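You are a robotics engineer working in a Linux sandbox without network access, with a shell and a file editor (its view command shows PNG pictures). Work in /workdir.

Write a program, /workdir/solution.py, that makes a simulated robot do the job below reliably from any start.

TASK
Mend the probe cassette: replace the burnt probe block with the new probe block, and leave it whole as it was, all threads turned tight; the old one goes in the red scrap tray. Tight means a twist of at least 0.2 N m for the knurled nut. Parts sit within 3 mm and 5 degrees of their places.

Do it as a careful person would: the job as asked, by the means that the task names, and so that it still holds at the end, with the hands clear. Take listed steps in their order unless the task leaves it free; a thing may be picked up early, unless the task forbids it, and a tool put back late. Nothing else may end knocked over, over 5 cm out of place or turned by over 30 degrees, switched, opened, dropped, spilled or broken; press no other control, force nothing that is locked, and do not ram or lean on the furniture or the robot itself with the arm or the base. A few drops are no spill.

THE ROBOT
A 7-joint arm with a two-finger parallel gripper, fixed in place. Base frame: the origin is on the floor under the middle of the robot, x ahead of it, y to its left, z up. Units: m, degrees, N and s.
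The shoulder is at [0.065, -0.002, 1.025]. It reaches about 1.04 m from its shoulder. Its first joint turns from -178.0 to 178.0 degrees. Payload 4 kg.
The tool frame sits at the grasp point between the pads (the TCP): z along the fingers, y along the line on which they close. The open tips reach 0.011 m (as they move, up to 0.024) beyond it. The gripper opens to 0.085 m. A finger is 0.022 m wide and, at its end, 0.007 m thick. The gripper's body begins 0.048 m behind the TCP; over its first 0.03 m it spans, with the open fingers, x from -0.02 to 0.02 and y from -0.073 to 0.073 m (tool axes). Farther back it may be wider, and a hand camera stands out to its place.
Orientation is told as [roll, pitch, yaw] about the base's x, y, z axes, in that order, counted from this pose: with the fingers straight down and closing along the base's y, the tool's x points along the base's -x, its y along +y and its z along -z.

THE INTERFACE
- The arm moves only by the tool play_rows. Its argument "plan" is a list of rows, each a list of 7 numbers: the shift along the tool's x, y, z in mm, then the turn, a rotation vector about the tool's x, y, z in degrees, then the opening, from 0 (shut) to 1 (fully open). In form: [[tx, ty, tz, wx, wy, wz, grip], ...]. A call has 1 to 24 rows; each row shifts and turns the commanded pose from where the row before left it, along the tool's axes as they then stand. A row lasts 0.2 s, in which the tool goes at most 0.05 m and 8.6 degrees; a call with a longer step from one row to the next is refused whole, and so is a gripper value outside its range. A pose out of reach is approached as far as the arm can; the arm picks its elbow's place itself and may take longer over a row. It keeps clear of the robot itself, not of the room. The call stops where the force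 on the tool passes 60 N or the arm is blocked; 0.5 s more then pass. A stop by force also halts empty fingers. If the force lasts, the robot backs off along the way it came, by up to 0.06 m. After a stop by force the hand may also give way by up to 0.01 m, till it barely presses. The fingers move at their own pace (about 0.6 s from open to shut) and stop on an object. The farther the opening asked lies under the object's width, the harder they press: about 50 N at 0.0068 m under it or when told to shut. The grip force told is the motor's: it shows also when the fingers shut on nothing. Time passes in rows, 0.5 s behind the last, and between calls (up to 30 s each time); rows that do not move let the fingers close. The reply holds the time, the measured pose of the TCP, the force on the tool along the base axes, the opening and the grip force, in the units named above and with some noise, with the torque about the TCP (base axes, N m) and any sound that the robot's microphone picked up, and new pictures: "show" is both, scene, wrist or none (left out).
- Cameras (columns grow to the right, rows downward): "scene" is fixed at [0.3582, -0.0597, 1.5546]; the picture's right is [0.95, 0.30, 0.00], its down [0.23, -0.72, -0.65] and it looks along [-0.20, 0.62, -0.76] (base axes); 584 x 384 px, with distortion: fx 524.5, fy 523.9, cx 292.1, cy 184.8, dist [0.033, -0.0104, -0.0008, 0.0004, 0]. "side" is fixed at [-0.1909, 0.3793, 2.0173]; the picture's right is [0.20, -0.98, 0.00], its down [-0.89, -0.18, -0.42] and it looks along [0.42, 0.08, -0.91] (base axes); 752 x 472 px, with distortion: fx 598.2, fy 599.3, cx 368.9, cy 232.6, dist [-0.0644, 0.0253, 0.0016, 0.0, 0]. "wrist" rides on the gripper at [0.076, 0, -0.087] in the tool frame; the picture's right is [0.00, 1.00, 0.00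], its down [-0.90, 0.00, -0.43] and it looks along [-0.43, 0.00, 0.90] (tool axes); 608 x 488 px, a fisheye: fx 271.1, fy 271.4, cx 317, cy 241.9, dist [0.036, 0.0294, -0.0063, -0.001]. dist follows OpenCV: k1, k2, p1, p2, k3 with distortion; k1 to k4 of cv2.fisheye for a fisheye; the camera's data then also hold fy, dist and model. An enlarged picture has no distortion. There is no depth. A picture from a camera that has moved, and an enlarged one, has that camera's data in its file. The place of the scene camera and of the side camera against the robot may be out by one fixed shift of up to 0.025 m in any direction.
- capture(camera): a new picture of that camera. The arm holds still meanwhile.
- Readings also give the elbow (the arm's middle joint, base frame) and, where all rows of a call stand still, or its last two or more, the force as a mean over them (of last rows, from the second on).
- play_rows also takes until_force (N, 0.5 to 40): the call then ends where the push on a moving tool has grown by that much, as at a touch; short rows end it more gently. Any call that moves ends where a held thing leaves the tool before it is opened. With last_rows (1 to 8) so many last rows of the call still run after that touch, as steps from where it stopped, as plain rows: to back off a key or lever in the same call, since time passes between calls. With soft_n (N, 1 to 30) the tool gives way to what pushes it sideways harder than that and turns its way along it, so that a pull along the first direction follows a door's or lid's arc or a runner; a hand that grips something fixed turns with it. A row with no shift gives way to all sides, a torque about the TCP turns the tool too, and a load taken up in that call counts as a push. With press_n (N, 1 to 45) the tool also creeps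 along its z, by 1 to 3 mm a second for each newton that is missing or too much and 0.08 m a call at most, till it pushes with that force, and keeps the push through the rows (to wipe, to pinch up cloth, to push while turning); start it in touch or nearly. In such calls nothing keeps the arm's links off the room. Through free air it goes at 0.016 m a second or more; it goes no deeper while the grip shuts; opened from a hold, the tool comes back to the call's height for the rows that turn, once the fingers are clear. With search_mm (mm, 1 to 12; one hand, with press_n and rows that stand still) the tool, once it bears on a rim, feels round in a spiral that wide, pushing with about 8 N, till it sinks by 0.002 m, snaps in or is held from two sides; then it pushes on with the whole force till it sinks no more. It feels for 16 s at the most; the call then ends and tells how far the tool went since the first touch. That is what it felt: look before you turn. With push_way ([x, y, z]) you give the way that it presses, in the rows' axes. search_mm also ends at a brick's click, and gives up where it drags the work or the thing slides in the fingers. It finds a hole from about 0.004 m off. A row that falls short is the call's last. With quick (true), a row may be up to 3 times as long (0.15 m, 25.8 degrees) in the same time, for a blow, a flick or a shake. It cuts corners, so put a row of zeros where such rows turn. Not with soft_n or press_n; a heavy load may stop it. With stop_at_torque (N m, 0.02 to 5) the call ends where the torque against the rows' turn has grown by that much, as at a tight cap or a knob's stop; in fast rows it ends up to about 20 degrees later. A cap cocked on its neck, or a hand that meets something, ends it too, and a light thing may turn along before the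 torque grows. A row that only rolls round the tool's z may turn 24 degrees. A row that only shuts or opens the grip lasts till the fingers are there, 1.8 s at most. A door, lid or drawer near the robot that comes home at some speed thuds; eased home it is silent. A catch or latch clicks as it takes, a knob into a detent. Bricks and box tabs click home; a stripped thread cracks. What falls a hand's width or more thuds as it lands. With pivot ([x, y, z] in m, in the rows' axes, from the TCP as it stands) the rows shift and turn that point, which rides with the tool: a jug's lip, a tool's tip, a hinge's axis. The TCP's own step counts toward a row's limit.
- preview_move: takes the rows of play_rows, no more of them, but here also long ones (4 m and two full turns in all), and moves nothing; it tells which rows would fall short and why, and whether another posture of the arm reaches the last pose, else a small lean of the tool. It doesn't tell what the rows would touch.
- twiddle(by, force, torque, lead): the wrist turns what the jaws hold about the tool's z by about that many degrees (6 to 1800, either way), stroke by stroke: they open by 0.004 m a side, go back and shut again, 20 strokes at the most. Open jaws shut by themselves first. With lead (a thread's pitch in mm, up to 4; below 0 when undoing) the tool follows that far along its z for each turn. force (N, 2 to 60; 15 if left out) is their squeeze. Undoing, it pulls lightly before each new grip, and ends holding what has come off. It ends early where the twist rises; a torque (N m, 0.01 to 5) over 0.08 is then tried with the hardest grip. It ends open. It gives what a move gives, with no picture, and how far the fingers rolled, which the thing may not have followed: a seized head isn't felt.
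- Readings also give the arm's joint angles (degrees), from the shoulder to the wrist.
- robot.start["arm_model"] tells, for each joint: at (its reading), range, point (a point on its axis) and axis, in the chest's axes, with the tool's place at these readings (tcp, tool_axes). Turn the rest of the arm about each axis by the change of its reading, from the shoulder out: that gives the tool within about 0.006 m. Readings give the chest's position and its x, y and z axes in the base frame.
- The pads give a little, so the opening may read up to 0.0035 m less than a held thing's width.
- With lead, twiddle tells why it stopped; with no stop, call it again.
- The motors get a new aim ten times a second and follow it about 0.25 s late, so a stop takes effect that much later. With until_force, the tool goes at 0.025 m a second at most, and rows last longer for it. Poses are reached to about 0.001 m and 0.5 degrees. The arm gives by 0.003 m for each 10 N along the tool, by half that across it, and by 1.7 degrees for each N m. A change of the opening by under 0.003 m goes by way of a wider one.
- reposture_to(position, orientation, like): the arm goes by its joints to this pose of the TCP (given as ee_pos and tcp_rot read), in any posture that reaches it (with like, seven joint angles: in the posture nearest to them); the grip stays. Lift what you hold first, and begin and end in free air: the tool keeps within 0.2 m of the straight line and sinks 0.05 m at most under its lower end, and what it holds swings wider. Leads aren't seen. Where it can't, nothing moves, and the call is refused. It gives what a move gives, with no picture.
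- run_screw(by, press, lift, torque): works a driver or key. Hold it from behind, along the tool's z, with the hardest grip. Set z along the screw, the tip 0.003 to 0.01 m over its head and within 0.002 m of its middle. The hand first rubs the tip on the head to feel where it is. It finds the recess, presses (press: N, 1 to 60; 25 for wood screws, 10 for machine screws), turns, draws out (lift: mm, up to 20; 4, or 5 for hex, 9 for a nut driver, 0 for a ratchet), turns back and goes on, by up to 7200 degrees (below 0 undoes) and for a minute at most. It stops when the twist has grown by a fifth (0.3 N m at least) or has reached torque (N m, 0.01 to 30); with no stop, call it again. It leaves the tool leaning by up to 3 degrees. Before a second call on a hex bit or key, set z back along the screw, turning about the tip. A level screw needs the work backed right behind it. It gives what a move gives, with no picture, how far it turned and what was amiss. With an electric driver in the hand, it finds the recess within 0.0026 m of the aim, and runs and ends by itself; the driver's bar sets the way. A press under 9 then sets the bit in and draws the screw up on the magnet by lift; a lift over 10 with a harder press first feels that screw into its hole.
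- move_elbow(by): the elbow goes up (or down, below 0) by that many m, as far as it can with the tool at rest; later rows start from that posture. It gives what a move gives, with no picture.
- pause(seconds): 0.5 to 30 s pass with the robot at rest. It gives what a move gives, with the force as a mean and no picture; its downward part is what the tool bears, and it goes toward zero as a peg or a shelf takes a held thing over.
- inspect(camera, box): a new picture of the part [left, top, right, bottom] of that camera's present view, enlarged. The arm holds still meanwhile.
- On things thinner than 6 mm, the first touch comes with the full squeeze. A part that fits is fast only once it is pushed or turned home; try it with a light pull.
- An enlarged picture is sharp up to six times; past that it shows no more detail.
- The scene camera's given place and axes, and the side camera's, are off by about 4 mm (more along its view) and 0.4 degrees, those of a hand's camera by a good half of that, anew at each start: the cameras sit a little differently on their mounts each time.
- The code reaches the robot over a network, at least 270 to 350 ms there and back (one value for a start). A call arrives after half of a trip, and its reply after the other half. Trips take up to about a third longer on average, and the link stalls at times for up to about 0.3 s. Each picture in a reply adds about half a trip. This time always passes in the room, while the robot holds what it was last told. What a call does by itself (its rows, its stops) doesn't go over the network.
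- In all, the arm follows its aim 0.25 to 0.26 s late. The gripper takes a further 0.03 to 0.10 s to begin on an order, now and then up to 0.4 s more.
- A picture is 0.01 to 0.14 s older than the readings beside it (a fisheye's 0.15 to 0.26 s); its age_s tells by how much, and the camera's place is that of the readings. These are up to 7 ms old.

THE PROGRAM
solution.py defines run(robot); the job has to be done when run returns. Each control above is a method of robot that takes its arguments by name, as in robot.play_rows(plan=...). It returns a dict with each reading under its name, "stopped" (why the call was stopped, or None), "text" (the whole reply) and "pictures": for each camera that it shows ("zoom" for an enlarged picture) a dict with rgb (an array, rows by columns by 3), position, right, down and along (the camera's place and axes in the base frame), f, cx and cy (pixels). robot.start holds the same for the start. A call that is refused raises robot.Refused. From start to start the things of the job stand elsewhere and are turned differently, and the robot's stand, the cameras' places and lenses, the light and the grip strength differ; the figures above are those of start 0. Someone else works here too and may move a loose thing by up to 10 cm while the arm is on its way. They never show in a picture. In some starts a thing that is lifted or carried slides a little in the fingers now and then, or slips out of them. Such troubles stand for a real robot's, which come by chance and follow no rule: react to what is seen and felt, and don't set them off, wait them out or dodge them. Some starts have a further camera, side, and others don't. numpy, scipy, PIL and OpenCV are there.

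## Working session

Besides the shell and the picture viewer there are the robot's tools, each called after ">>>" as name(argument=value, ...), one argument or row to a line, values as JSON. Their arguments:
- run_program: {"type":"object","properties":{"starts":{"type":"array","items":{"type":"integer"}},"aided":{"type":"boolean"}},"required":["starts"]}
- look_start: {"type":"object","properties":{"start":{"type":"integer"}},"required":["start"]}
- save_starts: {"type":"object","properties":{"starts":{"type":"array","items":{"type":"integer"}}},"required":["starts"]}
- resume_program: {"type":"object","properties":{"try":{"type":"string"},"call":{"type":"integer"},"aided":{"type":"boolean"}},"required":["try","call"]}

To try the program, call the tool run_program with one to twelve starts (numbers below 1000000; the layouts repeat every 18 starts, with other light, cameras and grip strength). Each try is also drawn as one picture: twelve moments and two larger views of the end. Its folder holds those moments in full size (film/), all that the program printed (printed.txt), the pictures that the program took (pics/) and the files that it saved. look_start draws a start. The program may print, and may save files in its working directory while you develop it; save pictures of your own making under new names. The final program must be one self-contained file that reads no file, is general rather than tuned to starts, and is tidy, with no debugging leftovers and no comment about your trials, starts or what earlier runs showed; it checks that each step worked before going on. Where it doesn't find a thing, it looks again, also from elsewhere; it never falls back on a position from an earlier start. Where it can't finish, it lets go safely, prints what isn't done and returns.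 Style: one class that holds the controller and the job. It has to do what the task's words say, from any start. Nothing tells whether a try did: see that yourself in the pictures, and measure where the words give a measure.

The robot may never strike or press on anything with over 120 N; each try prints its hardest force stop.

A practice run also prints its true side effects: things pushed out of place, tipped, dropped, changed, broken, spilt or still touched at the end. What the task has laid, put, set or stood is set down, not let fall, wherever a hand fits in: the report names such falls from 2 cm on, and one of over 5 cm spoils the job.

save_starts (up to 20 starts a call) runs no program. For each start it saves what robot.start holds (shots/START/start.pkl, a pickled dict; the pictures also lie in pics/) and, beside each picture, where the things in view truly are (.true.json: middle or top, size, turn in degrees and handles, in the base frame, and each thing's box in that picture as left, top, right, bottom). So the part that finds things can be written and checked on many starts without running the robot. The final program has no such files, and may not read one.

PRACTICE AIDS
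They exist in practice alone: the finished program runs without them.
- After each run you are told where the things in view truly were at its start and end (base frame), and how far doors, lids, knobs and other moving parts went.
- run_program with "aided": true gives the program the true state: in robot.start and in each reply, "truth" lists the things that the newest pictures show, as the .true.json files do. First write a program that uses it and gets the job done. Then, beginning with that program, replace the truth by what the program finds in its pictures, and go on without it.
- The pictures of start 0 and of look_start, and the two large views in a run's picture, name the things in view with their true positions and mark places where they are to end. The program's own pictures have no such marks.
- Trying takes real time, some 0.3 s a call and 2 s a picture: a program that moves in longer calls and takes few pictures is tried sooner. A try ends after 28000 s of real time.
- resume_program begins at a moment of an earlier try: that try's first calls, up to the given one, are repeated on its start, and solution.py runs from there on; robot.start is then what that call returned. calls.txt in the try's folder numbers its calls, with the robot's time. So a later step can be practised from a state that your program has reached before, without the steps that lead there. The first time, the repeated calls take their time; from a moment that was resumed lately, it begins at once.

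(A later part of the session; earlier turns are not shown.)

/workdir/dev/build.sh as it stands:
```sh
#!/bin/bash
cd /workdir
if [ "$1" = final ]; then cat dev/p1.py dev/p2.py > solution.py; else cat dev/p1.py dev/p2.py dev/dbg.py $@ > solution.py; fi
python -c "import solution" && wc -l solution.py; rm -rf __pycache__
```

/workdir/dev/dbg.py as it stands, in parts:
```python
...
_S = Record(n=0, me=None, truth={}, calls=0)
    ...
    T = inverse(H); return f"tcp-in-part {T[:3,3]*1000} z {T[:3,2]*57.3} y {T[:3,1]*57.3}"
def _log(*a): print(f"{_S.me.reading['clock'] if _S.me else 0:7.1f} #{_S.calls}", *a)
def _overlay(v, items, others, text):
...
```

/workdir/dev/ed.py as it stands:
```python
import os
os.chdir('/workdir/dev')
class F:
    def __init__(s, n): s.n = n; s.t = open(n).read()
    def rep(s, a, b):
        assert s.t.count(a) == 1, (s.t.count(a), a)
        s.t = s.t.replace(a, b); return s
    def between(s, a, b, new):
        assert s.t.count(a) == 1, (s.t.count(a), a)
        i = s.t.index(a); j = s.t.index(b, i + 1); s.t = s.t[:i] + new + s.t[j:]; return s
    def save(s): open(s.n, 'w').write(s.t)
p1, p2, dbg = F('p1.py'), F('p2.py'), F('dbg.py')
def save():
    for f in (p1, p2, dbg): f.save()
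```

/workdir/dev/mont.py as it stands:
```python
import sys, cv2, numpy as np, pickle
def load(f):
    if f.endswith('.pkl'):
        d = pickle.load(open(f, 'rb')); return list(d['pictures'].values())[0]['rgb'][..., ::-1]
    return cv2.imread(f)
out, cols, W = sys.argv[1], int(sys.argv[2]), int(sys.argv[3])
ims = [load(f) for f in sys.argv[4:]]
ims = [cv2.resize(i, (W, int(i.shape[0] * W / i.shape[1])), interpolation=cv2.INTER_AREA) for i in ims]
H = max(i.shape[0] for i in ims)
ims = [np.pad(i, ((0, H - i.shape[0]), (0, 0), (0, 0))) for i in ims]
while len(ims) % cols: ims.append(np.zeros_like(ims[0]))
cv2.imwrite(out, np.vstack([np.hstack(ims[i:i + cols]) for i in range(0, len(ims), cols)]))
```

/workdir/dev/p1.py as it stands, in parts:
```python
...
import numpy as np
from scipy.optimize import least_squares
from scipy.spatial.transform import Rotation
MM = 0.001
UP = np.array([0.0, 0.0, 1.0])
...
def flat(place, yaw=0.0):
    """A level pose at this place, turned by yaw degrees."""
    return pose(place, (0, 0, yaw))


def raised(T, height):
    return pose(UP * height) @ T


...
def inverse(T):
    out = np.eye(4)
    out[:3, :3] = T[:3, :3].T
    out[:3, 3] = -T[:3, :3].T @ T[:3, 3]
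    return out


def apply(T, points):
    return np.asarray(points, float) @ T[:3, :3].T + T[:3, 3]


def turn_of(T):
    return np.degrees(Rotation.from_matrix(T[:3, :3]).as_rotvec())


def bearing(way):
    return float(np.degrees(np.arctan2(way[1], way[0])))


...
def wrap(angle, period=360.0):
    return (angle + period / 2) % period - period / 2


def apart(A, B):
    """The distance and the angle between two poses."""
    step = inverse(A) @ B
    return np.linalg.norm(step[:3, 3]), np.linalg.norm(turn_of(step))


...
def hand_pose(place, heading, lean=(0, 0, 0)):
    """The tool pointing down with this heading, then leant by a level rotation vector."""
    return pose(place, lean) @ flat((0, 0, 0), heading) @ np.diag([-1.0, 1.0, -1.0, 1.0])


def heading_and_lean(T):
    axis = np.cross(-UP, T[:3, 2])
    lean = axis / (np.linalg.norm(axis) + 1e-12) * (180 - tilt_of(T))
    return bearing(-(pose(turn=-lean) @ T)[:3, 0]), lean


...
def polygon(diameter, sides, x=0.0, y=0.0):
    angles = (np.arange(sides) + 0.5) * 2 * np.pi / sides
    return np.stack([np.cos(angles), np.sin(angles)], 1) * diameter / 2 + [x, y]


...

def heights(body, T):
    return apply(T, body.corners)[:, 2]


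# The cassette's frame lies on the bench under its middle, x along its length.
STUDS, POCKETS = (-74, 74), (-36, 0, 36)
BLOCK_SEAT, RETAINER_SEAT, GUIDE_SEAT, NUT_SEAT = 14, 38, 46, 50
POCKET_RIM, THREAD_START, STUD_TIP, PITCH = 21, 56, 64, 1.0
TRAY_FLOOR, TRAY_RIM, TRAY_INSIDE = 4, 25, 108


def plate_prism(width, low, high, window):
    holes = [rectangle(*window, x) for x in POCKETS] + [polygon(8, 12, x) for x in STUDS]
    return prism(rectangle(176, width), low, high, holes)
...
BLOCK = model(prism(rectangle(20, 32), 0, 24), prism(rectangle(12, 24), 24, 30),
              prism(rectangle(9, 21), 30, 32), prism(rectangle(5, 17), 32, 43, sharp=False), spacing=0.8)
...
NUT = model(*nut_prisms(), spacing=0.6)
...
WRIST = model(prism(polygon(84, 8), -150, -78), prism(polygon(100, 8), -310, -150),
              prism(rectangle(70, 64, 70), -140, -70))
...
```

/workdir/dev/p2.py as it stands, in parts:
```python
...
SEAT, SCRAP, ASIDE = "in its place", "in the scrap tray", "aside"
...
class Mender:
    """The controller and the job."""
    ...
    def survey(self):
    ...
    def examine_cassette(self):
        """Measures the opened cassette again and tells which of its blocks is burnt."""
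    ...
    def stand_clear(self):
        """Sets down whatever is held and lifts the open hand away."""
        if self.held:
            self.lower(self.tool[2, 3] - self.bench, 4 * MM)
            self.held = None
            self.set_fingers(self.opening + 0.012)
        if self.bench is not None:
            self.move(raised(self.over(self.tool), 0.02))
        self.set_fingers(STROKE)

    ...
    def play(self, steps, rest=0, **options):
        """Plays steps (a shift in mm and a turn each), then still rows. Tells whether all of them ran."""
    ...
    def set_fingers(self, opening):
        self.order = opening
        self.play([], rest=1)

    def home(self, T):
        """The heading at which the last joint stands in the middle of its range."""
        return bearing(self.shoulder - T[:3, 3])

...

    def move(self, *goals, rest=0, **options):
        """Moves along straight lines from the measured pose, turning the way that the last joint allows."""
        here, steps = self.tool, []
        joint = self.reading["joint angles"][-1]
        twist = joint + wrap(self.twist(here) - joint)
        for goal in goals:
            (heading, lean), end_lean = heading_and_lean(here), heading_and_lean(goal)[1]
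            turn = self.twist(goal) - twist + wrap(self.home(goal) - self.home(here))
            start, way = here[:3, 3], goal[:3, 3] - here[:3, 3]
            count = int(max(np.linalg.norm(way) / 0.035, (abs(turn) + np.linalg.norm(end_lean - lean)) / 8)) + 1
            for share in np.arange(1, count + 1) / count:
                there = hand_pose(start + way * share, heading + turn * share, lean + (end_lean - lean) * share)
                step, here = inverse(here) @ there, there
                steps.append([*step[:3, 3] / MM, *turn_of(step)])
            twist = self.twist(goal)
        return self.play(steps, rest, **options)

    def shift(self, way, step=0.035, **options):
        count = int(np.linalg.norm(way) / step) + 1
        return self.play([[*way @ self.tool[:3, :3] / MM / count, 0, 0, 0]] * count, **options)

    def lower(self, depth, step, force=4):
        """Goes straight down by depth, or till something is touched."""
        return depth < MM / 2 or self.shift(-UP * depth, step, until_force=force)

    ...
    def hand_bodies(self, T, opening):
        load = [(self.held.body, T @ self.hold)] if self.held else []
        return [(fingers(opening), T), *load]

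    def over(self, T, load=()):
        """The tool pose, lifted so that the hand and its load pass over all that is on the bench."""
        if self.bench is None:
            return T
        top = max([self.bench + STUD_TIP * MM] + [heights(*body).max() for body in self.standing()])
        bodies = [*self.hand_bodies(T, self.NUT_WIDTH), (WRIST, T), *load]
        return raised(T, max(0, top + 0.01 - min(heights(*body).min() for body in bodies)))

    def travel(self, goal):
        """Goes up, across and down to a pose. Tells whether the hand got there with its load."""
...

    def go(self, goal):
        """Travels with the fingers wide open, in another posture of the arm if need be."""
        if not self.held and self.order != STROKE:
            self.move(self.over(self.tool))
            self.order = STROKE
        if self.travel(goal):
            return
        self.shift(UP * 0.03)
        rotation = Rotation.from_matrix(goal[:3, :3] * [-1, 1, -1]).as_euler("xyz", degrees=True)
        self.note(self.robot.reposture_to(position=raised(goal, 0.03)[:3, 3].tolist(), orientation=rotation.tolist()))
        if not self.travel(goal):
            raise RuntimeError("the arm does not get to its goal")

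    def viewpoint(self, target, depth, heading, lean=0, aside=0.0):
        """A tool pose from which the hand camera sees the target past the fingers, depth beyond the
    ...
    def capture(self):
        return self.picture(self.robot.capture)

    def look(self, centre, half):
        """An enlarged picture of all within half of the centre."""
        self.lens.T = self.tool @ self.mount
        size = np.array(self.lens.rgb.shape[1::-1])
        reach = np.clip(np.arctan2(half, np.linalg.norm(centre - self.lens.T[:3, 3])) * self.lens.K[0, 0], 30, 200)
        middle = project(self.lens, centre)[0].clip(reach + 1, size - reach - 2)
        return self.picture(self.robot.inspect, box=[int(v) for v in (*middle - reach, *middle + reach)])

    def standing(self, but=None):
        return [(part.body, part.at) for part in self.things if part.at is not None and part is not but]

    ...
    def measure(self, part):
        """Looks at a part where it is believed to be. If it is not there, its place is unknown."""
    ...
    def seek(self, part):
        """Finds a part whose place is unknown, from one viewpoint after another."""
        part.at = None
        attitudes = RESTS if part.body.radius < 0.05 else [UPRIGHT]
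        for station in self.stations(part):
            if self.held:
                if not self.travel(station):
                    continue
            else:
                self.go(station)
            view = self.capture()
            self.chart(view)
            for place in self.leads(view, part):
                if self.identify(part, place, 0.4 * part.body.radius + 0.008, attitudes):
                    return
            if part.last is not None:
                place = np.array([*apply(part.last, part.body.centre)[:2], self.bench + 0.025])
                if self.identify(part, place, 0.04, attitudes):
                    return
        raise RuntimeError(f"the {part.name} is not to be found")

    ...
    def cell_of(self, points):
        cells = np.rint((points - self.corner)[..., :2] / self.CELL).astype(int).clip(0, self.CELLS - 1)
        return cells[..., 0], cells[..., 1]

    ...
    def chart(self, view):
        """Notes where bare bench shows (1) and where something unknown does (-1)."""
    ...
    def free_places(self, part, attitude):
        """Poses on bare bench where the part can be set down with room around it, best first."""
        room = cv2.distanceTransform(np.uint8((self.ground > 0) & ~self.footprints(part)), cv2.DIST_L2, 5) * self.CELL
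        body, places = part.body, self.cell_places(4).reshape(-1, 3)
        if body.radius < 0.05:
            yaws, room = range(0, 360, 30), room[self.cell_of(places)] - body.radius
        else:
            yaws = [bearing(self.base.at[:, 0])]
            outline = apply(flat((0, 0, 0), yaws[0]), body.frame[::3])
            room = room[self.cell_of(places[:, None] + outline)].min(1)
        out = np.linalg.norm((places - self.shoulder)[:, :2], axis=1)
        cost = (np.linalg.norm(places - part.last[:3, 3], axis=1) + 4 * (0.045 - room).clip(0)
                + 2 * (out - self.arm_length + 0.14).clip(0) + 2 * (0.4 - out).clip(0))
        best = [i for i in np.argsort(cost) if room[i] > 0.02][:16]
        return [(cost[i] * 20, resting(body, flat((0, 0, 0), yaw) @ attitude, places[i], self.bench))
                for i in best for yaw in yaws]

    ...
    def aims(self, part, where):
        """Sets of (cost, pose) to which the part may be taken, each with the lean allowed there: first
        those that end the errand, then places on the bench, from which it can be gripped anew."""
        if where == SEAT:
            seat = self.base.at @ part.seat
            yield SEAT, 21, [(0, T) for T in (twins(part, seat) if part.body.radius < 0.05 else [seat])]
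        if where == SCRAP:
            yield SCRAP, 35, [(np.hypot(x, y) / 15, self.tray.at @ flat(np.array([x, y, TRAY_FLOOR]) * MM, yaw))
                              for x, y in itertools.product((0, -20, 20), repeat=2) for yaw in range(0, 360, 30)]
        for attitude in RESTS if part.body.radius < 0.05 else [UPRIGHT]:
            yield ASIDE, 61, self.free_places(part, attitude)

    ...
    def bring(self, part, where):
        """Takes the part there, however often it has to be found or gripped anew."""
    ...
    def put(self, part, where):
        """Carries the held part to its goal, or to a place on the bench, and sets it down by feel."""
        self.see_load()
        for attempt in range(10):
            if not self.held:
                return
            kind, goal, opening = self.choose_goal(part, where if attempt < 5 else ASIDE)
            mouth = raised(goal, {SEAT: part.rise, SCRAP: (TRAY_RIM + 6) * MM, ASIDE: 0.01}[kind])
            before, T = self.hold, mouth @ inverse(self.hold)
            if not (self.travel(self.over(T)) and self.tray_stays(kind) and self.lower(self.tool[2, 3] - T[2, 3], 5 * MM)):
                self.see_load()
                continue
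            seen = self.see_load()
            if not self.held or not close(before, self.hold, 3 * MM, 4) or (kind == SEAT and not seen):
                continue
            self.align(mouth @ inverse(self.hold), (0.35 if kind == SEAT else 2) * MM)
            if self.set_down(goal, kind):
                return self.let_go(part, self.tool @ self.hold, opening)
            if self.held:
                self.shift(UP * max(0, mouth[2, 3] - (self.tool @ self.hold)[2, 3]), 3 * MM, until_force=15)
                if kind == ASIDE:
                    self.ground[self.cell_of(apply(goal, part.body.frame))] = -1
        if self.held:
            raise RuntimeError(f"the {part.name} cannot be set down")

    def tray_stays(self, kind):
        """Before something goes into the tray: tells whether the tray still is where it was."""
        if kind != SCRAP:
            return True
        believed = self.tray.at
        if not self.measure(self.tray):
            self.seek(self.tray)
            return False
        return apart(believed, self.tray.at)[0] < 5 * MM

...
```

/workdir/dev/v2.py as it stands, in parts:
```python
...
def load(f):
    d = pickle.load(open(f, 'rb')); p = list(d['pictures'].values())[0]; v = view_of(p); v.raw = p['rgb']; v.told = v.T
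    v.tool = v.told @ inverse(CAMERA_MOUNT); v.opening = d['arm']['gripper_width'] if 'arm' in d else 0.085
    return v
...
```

```bash
cd /workdir/runs/015_start17; ls . pics | head -120; grep -n -m60 "" printed.txt | cut -c1-220 | head -70; python - <<E
import json
for f in ['wrist']:
    d=json.load(open('/workdir/shots/17/pics/000_%s.true.json'%f)) if False else None
import glob
print(glob.glob('/workdir/shots/17/*')+glob.glob('/workdir/shots/17/pics/*'))
E
```

```text
.:
calls.txt
chart.png
film
film.png
ov_001.jpg
ov_002.jpg
ov_003.jpg
ov_004.jpg
ov_005.jpg
ov_006.jpg
ov_007.jpg
ov_008.jpg
ov_009.jpg
ov_010.jpg
ov_011.jpg
ov_012.jpg
ov_013.jpg
ov_014.jpg
ov_015.jpg
ov_016.jpg
ov_017.jpg
ov_018.jpg
ov_019.jpg
ov_020.jpg
ov_021.jpg
ov_022.jpg
ov_023.jpg
ov_024.jpg
ov_025.jpg
ov_026.jpg
ov_027.jpg
ov_028.jpg
ov_029.jpg
ov_030.jpg
ov_031.jpg
ov_032.jpg
ov_033.jpg
ov_034.jpg
ov_035.jpg
ov_036.jpg
ov_037.jpg
ov_038.jpg
ov_039.jpg
ov_040.jpg
pics
printed.txt
solution.py
v_009.pkl
v_035.pkl
v_036.pkl
v_037.pkl
v_039.pkl

pics:
000_scene.json
000_scene.png
000_side.json
000_side.png
000_wrist.json
000_wrist.png
004_wrist.json
004_wrist.png
005_zoom.json
005_zoom.png
009_zoom.json
009_zoom.png
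013_zoom.json
013_zoom.png
017_zoom.json
017_zoom.png
021_zoom.json
021_zoom.png
024_zoom.json
024_zoom.png
028_zoom.json
028_zoom.png
032_wrist.json
032_wrist.png
033_zoom.json
033_zoom.png
034_wrist.json
034_wrist.png
038_wrist.json
038_wrist.png
042_wrist.json
042_wrist.png
043_zoom.json
043_zoom.png
047_wrist.json
047_wrist.png
051_wrist.json
051_wrist.png
052_zoom.json
052_zoom.png
056_wrist.json
056_wrist.png
057_zoom.json
057_zoom.png
110_zoom.json
110_zoom.png
114_zoom.json
114_zoom.png
121_zoom.json
121_zoom.png
125_wrist.json
125_wrist.png
126_zoom.json
126_zoom.png
175_zoom.json
175_zoom.png
179_zoom.json
179_zoom.png
185_zoom.json
185_zoom.png
189_wrist.json
189_wrist.png
190_zoom.json
190_zoom.png
199_zoom.json
1:    5.9 #4   whole ov 1 0.90 [301.7 601.5 744.1] yaw 135.0 tilt 0.5
2:   12.8 #7   whole ov 2 0.92 [302.7 599.5 744.1] yaw 135.1 tilt 0.1
3:   17.7 #10   whole ov 3 0.88 [305.5 599.2 742.6] yaw 134.9 tilt 0.3
4:   24.1 #13   whole ov 4 0.95 [302.7 601.4 743.9] yaw 135.0 tilt 0.2
5:   30.1 #16   whole ov 5 0.97 [300.7 599.7 743.5] yaw 134.9 tilt 0.1
6:   34.6 #19   whole ov 6 0.93 [302.2 598.9 744.3] yaw 135.0 tilt 0.1
7:   39.5 #22   whole ov 7 0.93 [299.3 600.1 743.4] yaw 134.8 tilt 0.6
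8:   39.5 #22 CAL cassette [302.6 599.6 739.8] yaw 135.0 tilt 0.0 mount [-1.04 -0.06  4.53] [-0.09  0.22  0.02]
9:   39.5 #22 SEEK scrap tray
10:   45.9 #26   see ov8 scrap tray ok s 0.88 c 0.96 n 30 0.6s [514.6 514.6 739.3] yaw 45.0 tilt 0.1 centre [514.61 514.55 751.56] TRUE [515. 515. 752.] -45.0 0
11:   45.9 #26      kept [514.3 514.7 739.8] yaw 45.0 tilt 0.0 centre [514.29 514.75 752.04]
12:   45.9 #26 SEEK new probe block
13:   60.0 #34   see ov9 new probe block NO s 0.59 c 0.95 n 144 0.9s [168.4 389.7 783.5] yaw 169.5 tilt 176.6 centre [168.6  390.89 762.01] TRUE [ 73. 544. 761.] 106.0 0
14:   72.6 #41   see ov10 new probe block ok s 0.72 c 0.99 n 144 0.9s [619.6 -67.3 756.5] yaw -77.8 tilt 90.2 centre [598.62 -71.79 756.38] TRUE [ 73. 544. 761.] 106.0 0
15:   72.6 #41      kept [619.6 -67.3 756.5] yaw -77.8 tilt 90.2 centre [598.62 -71.79 756.38]
16:done: find the cassette, the new block and the tray
17:   72.6 #41 GRIP knurled nut -> aside: w 25 open 39 cost 0.00 lean 0 twist 13 strain 0.0 0.1s
18:   79.2 #45   see ov11 knurled nut ok s 0.89 c 0.98 n 11 0.2s [354.9 547.6 788.9] yaw 119.7 tilt 4.2 centre [354.9  546.98 797.89] TRUE [355. 547. 799.] -45.0 0
19:   79.2 #45      kept [355.0 547.3 790.3] yaw 149.7 tilt 0.0 centre [355.01 547.26 799.26]
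20:   89.3 #49    play 6 {'until_force': 4} tcp [355.2 548.2 817.4] F [0.2, 0.3, -0.3] Tz 0.01 w 0.0364 0.1  
21:  101.3 #55   stroke [ 0.18 -0.12 -0.15] F [2.5, 0.4, -2.9] w 0.0249 28.9 J [40.2, 66.1, -57.0, 61.5, 52.3, 75.8, 90.3]
22:  111.4 #57   stroke [-0.02 -0.02  0.08] F [-0.3, -0.8, -1.3] w 0.0252 35.7 J [40.3, 66.1, -57.1, 61.3, 52.3, 76.0, 89.9]
23:  121.1 #59   stroke [-0.32 -0.22  0.71] F [-0.6, 0.3, -2.7] w 0.0253 35.7 J [40.0, 66.7, -58.7, 61.2, 53.6, 76.9, 89.7]
24:  131.8 #61   stroke [-0.02 -0.02  0.55] F [-0.3, 0.2, -2.2] w 0.0252 36.0 J [41.9, 63.7, -50.9, 61.5, 46.7, 73.4, 92.6]
25:  143.5 #64   stroke [ 0.18 -0.02  0.98] F [0.1, -0.5, 0.6] w 0.0249 36.3 J [40.9, 64.9, -54.7, 61.5, 50.2, 75.0, 91.0]
26:  153.3 #66   stroke [-0.12 -0.02  0.61] F [-2.1, -2.3, -1.0] w 0.0253 36.2 J [39.7, 66.9, -60.0, 61.4, 54.9, 77.4, 89.0]
27:  163.0 #68   stroke [ 0.38 -0.12  1.65] F [-2.3, -3.4, 0.4] w 0.0252 36.3 J [39.6, 67.0, -60.4, 61.2, 55.2, 77.9, 89.2]
28:  173.8 #71   stroke [-0.32 -0.12  1.58] F [-2.7, 3.4, -0.7] w 0.0252 36.3 J [39.5, 66.9, -60.3, 61.0, 54.7, 77.9, 89.5]
29:  175.5 #72    play 8 {'until_force': 6} tcp [354.7 547.2 824.9] F [-1.2, 0.3, -0.5] Tz 0.04 w 0.0252 35.9 STOP stopped in row 4: the force on the tool changed by as much as was asked; the commanded pose now lies on t
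30:  187.2 #76   stroke [-0.02 -0.12  1.81] F [-0.6, 2.5, 0.7] w 0.0251 36.1 J [39.6, 66.6, -60.1, 61.4, 54.8, 77.7, 89.3]
31:  188.9 #77    play 8 {'until_force': 6} tcp [354.9 547.2 825.8] F [-0.7, 5.1, 0.6] Tz -0.01 w 0.0251 35.6 STOP stopped in row 4: the force on the tool changed by as much as was asked; the commanded pose now lies on t
32:  201.6 #82   stroke [-0.02  0.38  1.51] F [0.7, -1.8, -0.3] w 0.0253 32.0 J [40.1, 66.2, -58.6, 61.0, 53.5, 77.3, 89.4]
33:  204.1 #83    play 8 {'until_force': 6} tcp [354.8 548.3 837.7] F [0.3, 0.5, -0.6] Tz -0.04 w 0.0253 32.3  
34:  204.1 #83   pick True width 0.0253 32.3
35:  205.5 #85   see ov12 knurled nut ok s 0.90 c 1.00 n 52 0.4s [354.6 547.9 809.8] yaw 29.1 tilt 1.6 centre [354.7  548.11 818.79] TRUE [354. 548. 819.] -165.0 0
36:  205.5 #85   load True tcp-in-part [-0.02 -0.04 27.96] z [ -0.    0.  -57.3] y [28.65 49.62  0.  ] centre [354.87 548.11 818.54]
37:  205.5 #85 GOAL knurled nut aside [278.6 463.6 739.8] yaw -90.0 tilt 0.0 rel [-79.17 113.15] lean 0 twist -5 strain 0.0 0.0s
38:  214.8 #87    play 15 {'until_force': 4} tcp [277.9 463.2 776.8] F [-0.8, -0.9, -0.4] Tz 0.01 w 0.0253 32.7  
39:  216.3 #89   see ov13 knurled nut ok s 0.93 c 0.98 n 52 0.4s [278.0 463.6 749.4] yaw -89.9 tilt 1.7 centre [278.13 463.34 758.38] TRUE [278. 464. 758.] 75.0 0
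40:  216.3 #89   load True tcp-in-part [-0.02 -0.03 27.95] z [ -0.    0.  -57.3] y [28.65 49.62  0.  ] centre [278.12 463.33 758.25]
41:  219.8 #90    play 8 {'until_force': 4} tcp [278.3 463.4 767.9] F [-0.9, -0.5, 0.6] Tz 0.0 w 0.0253 32.0 STOP stopped in row 8: the force on the tool changed by as much as was asked; the commanded pose now lies on th
42:  219.8 #90   set_down True aside off [ 0.19 -0.27  0.16]
43:  225.3 #95   see ov14 knurled nut ok s 0.99 c 0.91 n 11 0.2s [278.5 463.9 740.1] yaw -89.6 tilt 0.5 centre [278.5  463.81 749.13] TRUE [279. 464. 749.] 75.0 0
44:  225.3 #95      kept [278.4 463.6 739.8] yaw -89.6 tilt 0.0 centre [278.41 463.63 748.8 ]
45:done: take the first nut off
46:  225.3 #95 GRIP knurled nut -> aside: w 25 open 39 cost 0.00 lean 0 twist 1 strain 0.0 0.0s
47:  230.2 #99   see ov15 knurled nut ok s 0.93 c 0.97 n 11 0.2s [250.2 652.1 788.9] yaw 149.5 tilt 3.7 centre [250.23 651.49 797.86] TRUE [250. 652. 799.] -45.0 0
48:  230.2 #99      kept [250.3 651.9 790.4] yaw 149.6 tilt 0.0 centre [250.29 651.89 799.38]
49:  241.4 #104    play 6 {'until_force': 4} tcp [250.3 650.7 819.1] F [0.6, 0.0, 0.1] Tz 0.02 w 0.0363 0.2  
50:  252.4 #110   stroke [-0.14 -0.05  1.03] F [-1.3, 2.6, -0.4] w 0.0253 36.3 J [60.4, 70.9, -51.4, 40.7, 48.1, 82.2, 88.3]
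51:  263.8 #113   stroke [-0.54  0.05  0.96] F [-3.0, -0.3, 0.3] w 0.0252 36.1 J [61.8, 68.8, -43.3, 41.2, 40.3, 79.8, 90.6]
52:  274.2 #115   stroke [0.06 0.15 0.7 ] F [0.0, -0.3, -0.5] w 0.0253 36.5 J [60.9, 70.1, -48.5, 40.7, 45.2, 81.5, 88.9]
53:  284.7 #117   stroke [-0.14 -0.05  1.13] F [-0.3, 0.2, -0.9] w 0.0253 36.7 J [62.0, 68.8, -43.0, 40.9, 40.1, 80.1, 90.6]
54:  295.1 #119   stroke [-0.64 -0.05  0.86] F [-2.0, -0.7, -1.3] w 0.0253 36.6 J [61.6, 69.1, -45.0, 40.9, 42.0, 80.5, 90.5]
55:  306.9 #122   stroke [ 0.26 -0.15  1.3 ] F [-0.4, 2.9, 0.3] w 0.0251 36.4 J [61.5, 68.9, -44.8, 41.1, 41.8, 80.4, 90.2]
56:  318.3 #125   stroke [ 0.56 -0.05  1.53] F [0.2, -1.1, 2.6] w 0.0251 36.0 J [61.8, 68.8, -44.3, 40.9, 41.5, 80.5, 90.2]
57:  328.6 #127   stroke [-0.64  0.05  1.16] F [0.3, 2.4, 0.7] w 0.0252 35.7 J [59.9, 70.7, -53.2, 41.2, 49.7, 82.6, 87.7]
58:  330.2 #128    play 8 {'until_force': 6} tcp [249.6 652.  824.6] F [-2.4, -1.2, 0.4] Tz 0.04 w 0.0252 36.3 STOP stopped in row 4: the force on the tool changed by as much as was asked; the commanded pose now lies on 
59:  341.6 #131   stroke [-0.04  0.05  1.8 ] F [-0.1, -0.1, -0.1] w 0.0251 35.9 J [60.5, 70.3, -51.1, 40.6, 47.6, 82.5, 88.4]
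60:  343.2 #132    play 8 {'until_force': 6} tcp [250.2 652.  825.9] F [0.2, -0.6, -1.3] Tz 0.01 w 0.0251 36.4 STOP stopped in row 4: the force on the tool changed by as much as was asked; the commanded pose now lies on 
['/workdir/shots/17/start.pkl', '/workdir/shots/17/pics', '/workdir/shots/17/pics/000_wrist.true.json', '/workdir/shots/17/pics/000_scene.png', '/workdir/shots/17/pics/000_side.true.json', '/workdir/shots/17/pics/000_wrist.json', '/workdir/shots/17/pics/000_scene.json', '/workdir/shots/17/pics/000_scene.true.json', '/workdir/shots/17/pics/000_wrist.png', '/workdir/shots/17/pics/000_side.json', '/workdir/shots/17/pics/000_side.png']
```

```bash
cd /workdir/runs/015_start17; python ../../dev/mont.py /tmp/m.png 3 560 pics/032_wrist.png pics/034_wrist.png pics/038_wrist.png pics/042_wrist.png pics/047_wrist.png pics/051_wrist.png; cat /workdir/shots/17/pics/000_scene.true.json | head -c 1500
```

```text
{"time_s": 0.0, "things": [{"name": "probe block", "centre": [0.277, 0.625, 0.775], "size": [0.02, 0.032, 0.043], "yaw": -45.0, "tilt": 0, "foot_top_z": [0.754, 0.797], "box": [255, 221, 270, 245]}, {"name": "probe block", "centre": [0.328, 0.574, 0.775], "size": [0.02, 0.032, 0.043], "yaw": -45.0, "tilt": 0, "foot_top_z": [0.754, 0.797], "box": [284, 203, 297, 226]}, {"name": "new probe block", "centre": [0.073, 0.544, 0.761], "size": [0.02, 0.032, 0.043], "yaw": 106.0, "tilt": 0, "foot_top_z": [0.74, 0.783], "box": [295, 317, 314, 348]}, {"name": "retainer plate", "centre": [0.303, 0.6, 0.782], "size": [0.176, 0.044, 0.008], "yaw": -45.0, "tilt": 0, "foot_top_z": [0.778, 0.786], "box": [230, 204, 315, 251]}, {"name": "guide plate", "centre": [0.303, 0.6, 0.793], "size": [0.176, 0.052, 0.014], "yaw": -45.0, "tilt": 0, "foot_top_z": [0.786, 0.8], "box": [229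, 191, 316, 249]}, {"name": "knurled nut", "centre": [0.25, 0.652, 0.799], "size": [0.026, 0.026, 0.018], "yaw": -45.0, "tilt": 0, "foot_top_z": [0.79, 0.808], "box": [236, 224, 250, 239]}, {"name": "knurled nut", "centre": [0.355, 0.547, 0.799], "size": [0.026, 0.026, 0.018], "yaw": -45.0, "tilt": 0, "foot_top_z": [0.79, 0.808], "box": [295, 187, 308, 201]}, {"name": "burnt probe block", "centre": [0.303, 0.6, 0.775], "size": [0.02, 0.032, 0.043], "yaw": -45.0, "tilt": 0, "foot_top_z": [0.754, 0.797], "box": [270, 212, 284, 236]}, {"name": "red scrap tray", "top": [0.515, 0.515, 0.744], "size": [0.108, 0.108], "yaw": -45.
```

View /tmp/m.png

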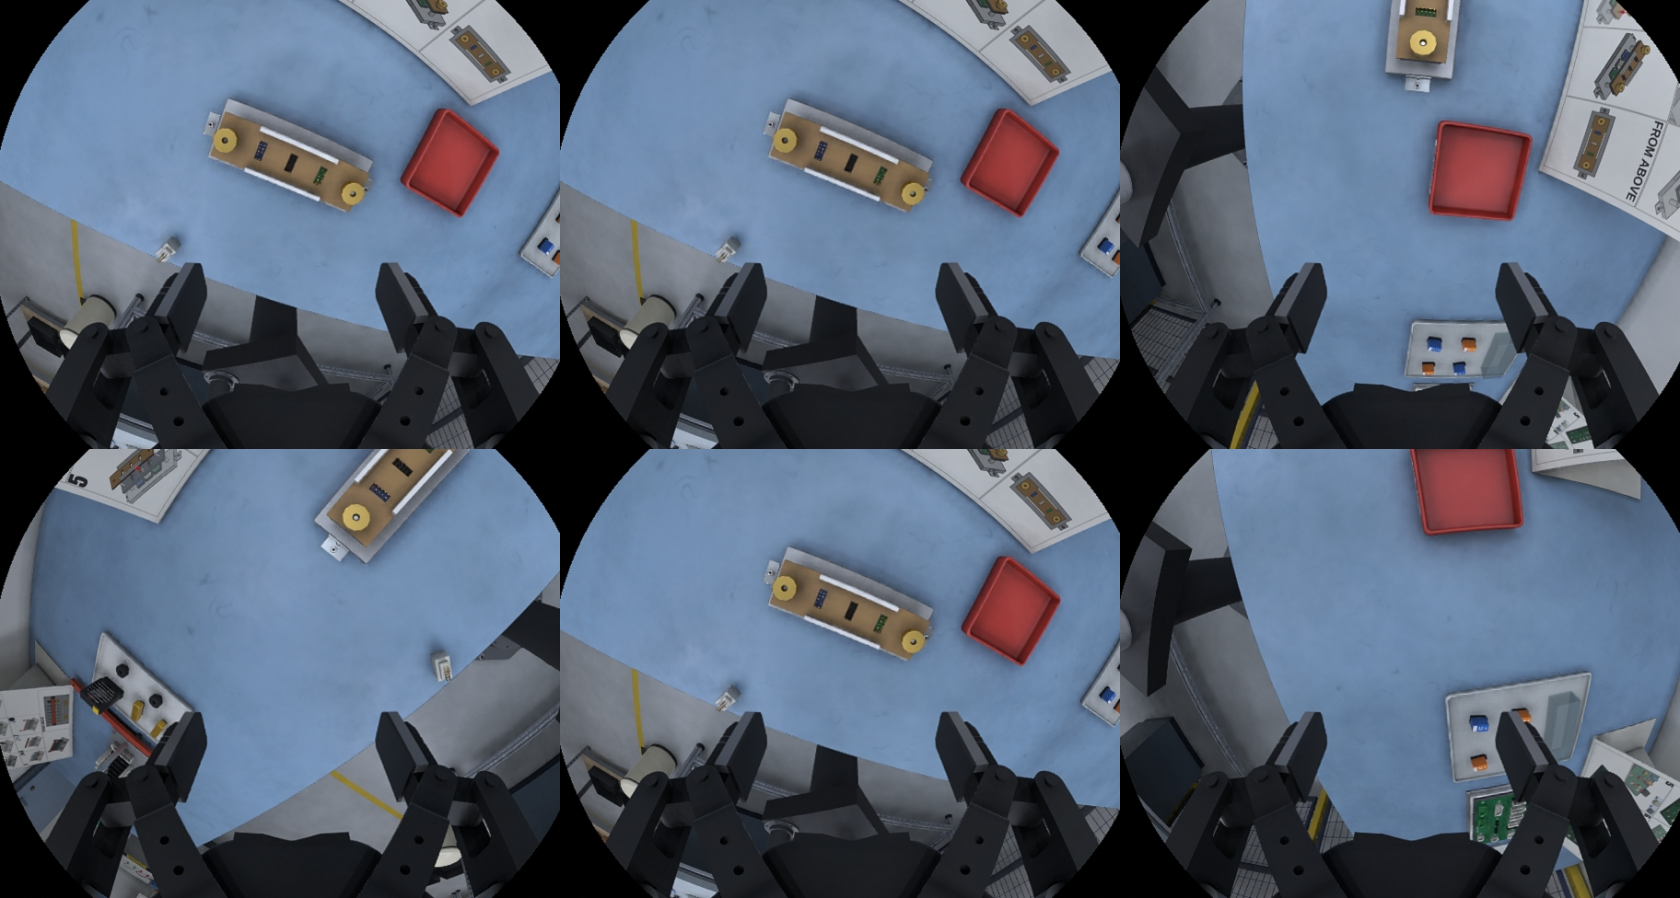

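```bash
cd /workdir/dev; cp p1.py p1_v15.py; cp p2.py p2_v15.py; python - <<'E'
from ed import *
p1.rep('''def heights(body, T):
    return apply(T, body.corners)[:, 2]
''','''def heights(body, T):
    return apply(T, body.corners)[:, 2]


def shadows(bodies, margin):
    """Each prism of these posed bodies as seen from above, grown by margin: its outline in mm, and
    the heights of its foot and its top."""
    for body, T in bodies:
        for part in body.prisms:
            corners = apply(T, part.corners)
            grown = (corners[:, None, :2] + polygon(2 * margin, 8)).reshape(-1, 2) / MM
            yield cv2.convexHull(grown.astype(np.float32)), corners[:, 2].min(), corners[:, 2].max()
''')
p2.between('''    def move(self, *goals, rest=0, **options):''','''    def shift(self, way''','''    def path(self, goals, step):
        """Poses along straight lines from the measured pose, turning the way that the last joint allows."""
        here, poses = self.tool, []
        joint = self.reading["joint angles"][-1]
        twist = joint + wrap(self.twist(here) - joint)
        for goal in goals:
            (heading, lean), end_lean = heading_and_lean(here), heading_and_lean(goal)[1]
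            turn = self.twist(goal) - twist + wrap(self.home(goal) - self.home(here))
            start, way = here[:3, 3], goal[:3, 3] - here[:3, 3]
            count = int(max(np.linalg.norm(way) / step, (abs(turn) + np.linalg.norm(end_lean - lean)) / 8)) + 1
            poses += [hand_pose(start + way * share, heading + turn * share, lean + (end_lean - lean) * share)
                      for share in np.arange(1, count + 1) / count]
            here, twist = goal, self.twist(goal)
        return poses

    def move(self, *goals, step=0.035, **options):
        poses = self.path(goals, step)
        steps = [inverse(here) @ there for here, there in zip([self.tool] + poses, poses)]
        return self.play([[*step[:3, 3] / MM, *turn_of(step)] for step in steps], **options)

''')
p2.rep('''    def go(self, goal):''','''    def carry(self, goal):
        """Takes the held part to over a pose, low over all that stands on the way, so that it cannot
        fall far. Tells whether it got there."""
        low, things = min(self.tool[2, 3], goal[2, 3]), list(shadows(self.standing(), 6 * MM))
        poses = [raised(T, low - T[2, 3]) for T in (self.tool, *self.path([goal], 0.008))]
        lifts = []
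        for T in poses:
            load = T @ self.hold
            unknown = np.clip(4 * self.clutter[self.cell_of(apply(load, self.held.body.frame))].max(), 0, 0.06)
            lifts.append(max(
                0, self.bench + unknown + 5 * MM - heights(self.held.body, load).min(),
                *(max([self.bench] + [top for other, _, top in things
                                      if top + 4 * MM > foot and cv2.intersectConvexConvex(outline, other)[0] > 0])
                  + 4 * MM - foot for outline, foot, _ in shadows([*self.hand_bodies(T, self.opening), (WRIST, T)], 0))))
        path = [raised(T, lift) for T, lift in zip(poses, maximum_filter1d(lifts, 3))]
        self.move(*path, step=0.015, rest=2)
        return bool(self.held) and apart(self.tool, path[-1])[0] < 0.01

    def go(self, goal):''')
p1.rep('from scipy.optimize','from scipy.ndimage import maximum_filter1d\nfrom scipy.optimize')
p2.rep('''            if not (self.travel(self.over(T)) and self.tray_stays(kind) and self.lower(self.tool[2, 3] - T[2, 3], 5 * MM)):''',
'''            if not (self.carry(raised(T, 4 * MM)) and self.tray_stays(kind) and self.lower(self.tool[2, 3] - T[2, 3], 5 * MM)):''')
p2.rep('''        if where == SCRAP:
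            yield SCRAP''','''        if where == SCRAP and self.tray.at is not None:
            yield SCRAP''')
p2.rep('''        if not self.measure(self.tray):
            self.seek(self.tray)
            return False
''','''        if not self.measure(self.tray):
            self.chart(self.capture())
            return False
''')
p2.rep('''            if self.held:
                if not self.travel(station):
                    continue
            else:
                self.go(station)
''','''            self.go(station)
''')
p2.rep('''        best = [i for i in np.argsort(cost)''','''        if body is NUT:
            cost += np.abs(apply(inverse(self.base.at), places)[:, 1])
        best = [i for i in np.argsort(cost)''')
dbg.rep('''def _log(*a): print(f"{_S.me.reading['clock'] if _S.me else 0:7.1f} #{_S.calls}", *a)''','''_print = print
def _log(*a):
    with open('log.txt', 'a') as f: _print(f"{_S.me.reading['clock'] if _S.me else 0:7.1f} #{_S.calls}", *a, file=f)
def print(*a):
    _log('PRINT', *a)
    if not str(a[0]).startswith(('done', 'nut turned')): _print(*a)''')
save()
E
cat > x_drop.py <<'E'

# ======== drop experiment ========
_rng = np.random.default_rng()
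def _drop_carry(self, goal):
    part = self.held
    move = self.move
    def cut(*path, **k):
        del self.move
        lim = {NUT: 0.045, BLOCK: 0.06}.get(part.body, 0.075) if False else (0.045 if part.body is NUT else 0.06 if part.body is BLOCK else 0.075)
        d = _rng.uniform(0.003, lim)
        poses = self.path(path, 0.004)
        n = next((i for i, T in enumerate(poses) if np.linalg.norm((T - poses[0])[:2, 3]) > d), len(poses) - 1) + _rng.integers(0, 3)
        move(*poses[1:n + 1:2], poses[min(n, len(poses) - 1)], rest=2)
        at = self.tool @ self.hold
        self.held = None; part.last = at
        self.set_fingers(self.opening + 0.008); self.play([], rest=4)
        self.drop_at = at
    self.move = cut
    _carry(self, goal)
    raise KeyError
_carry = Mender.carry
def _true_pose(self, part):
    ts = [t for t in _S.truth if t['name'].split()[-2:] == part.name.split()[-2:] and (t['name'] == part.name)]
    if part.body is NUT:
        other = [n for n in self.nuts if n is not part][0]
        o = getattr(other, 'true', None)
        if o is None: o = apply(other.at, NUT.centre)
        ts = [t for t in ts if np.linalg.norm(np.array(t['centre']) - o) > 0.006]
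    return ts[0] if ts else None
def _experiment(self):
    self.survey()
    Mender.carry = _drop_carry
    k = 0
    for part in (*self.nuts, self.guide, self.retainer, None):
        try:
            if part is None:
                self.examine_cassette(); part = self.burnt
            self.bring(part, SCRAP if part is self.burnt else ASIDE)
        except KeyError:
            pass
        except RuntimeError as e:
            _log('EXP stop', e); return
        target = np.array([*self.drop_at[:2, 3], self.bench]); shots = []; t = None
        for turn, depth in ((0, 0.24), (90, 0.15), (-90, 0.15)):
            self.go(self.viewpoint(target, depth, self.home(flat(target)) + turn))
            wide = self.capture(); t = _true_pose(self, part) or t
            if t: target = np.array([*t['centre'][:2], self.bench])
            zoom = self.look(target + UP * 0.02, 1.1 * part.body.radius + 0.04)
            shots.append([Record(**{**vars(v), 'rgb': v.rgb.astype(np.float16)}) for v in (wide, zoom)])
            if depth < 0.2: cv2.imwrite(f'drop_{k}_{turn}.jpg', zoom.rgb[..., ::-1])
        rel = inverse(self.base.at)
        if t:
            part.true = np.array(t['centre'])
            _log('DROP', k, part.name, 'from', np.round(apply(rel, self.drop_at[:3, 3]) * 1000), 'to', np.round(apply(rel, t['centre']) * 1000), 'tilt', t['tilt'], 'yaw', round(wrap(t['yaw'] - bearing(self.base.at[:, 0]), 180)))
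        else: _log('DROP', k, part.name, 'from', np.round(apply(rel, self.drop_at[:3, 3]) * 1000), 'LOST')
        _pickle.dump(dict(shots=shots, index=[i for i, q in enumerate(self.things) if q is part][0], last=self.drop_at, true=t, truth=_S.truth, cast=self.cast, bench=self.bench, mount=self.mount, ground=self.ground, corner=self.corner, things=[q.at for q in self.things], start={k: v for k, v in self.robot.start.items()}), open(f'drop_{k}.pkl', 'wb')); k += 1
Mender.work = _experiment
E
./build.sh dev/x_drop.py
```

```text
1524 solution.py
```

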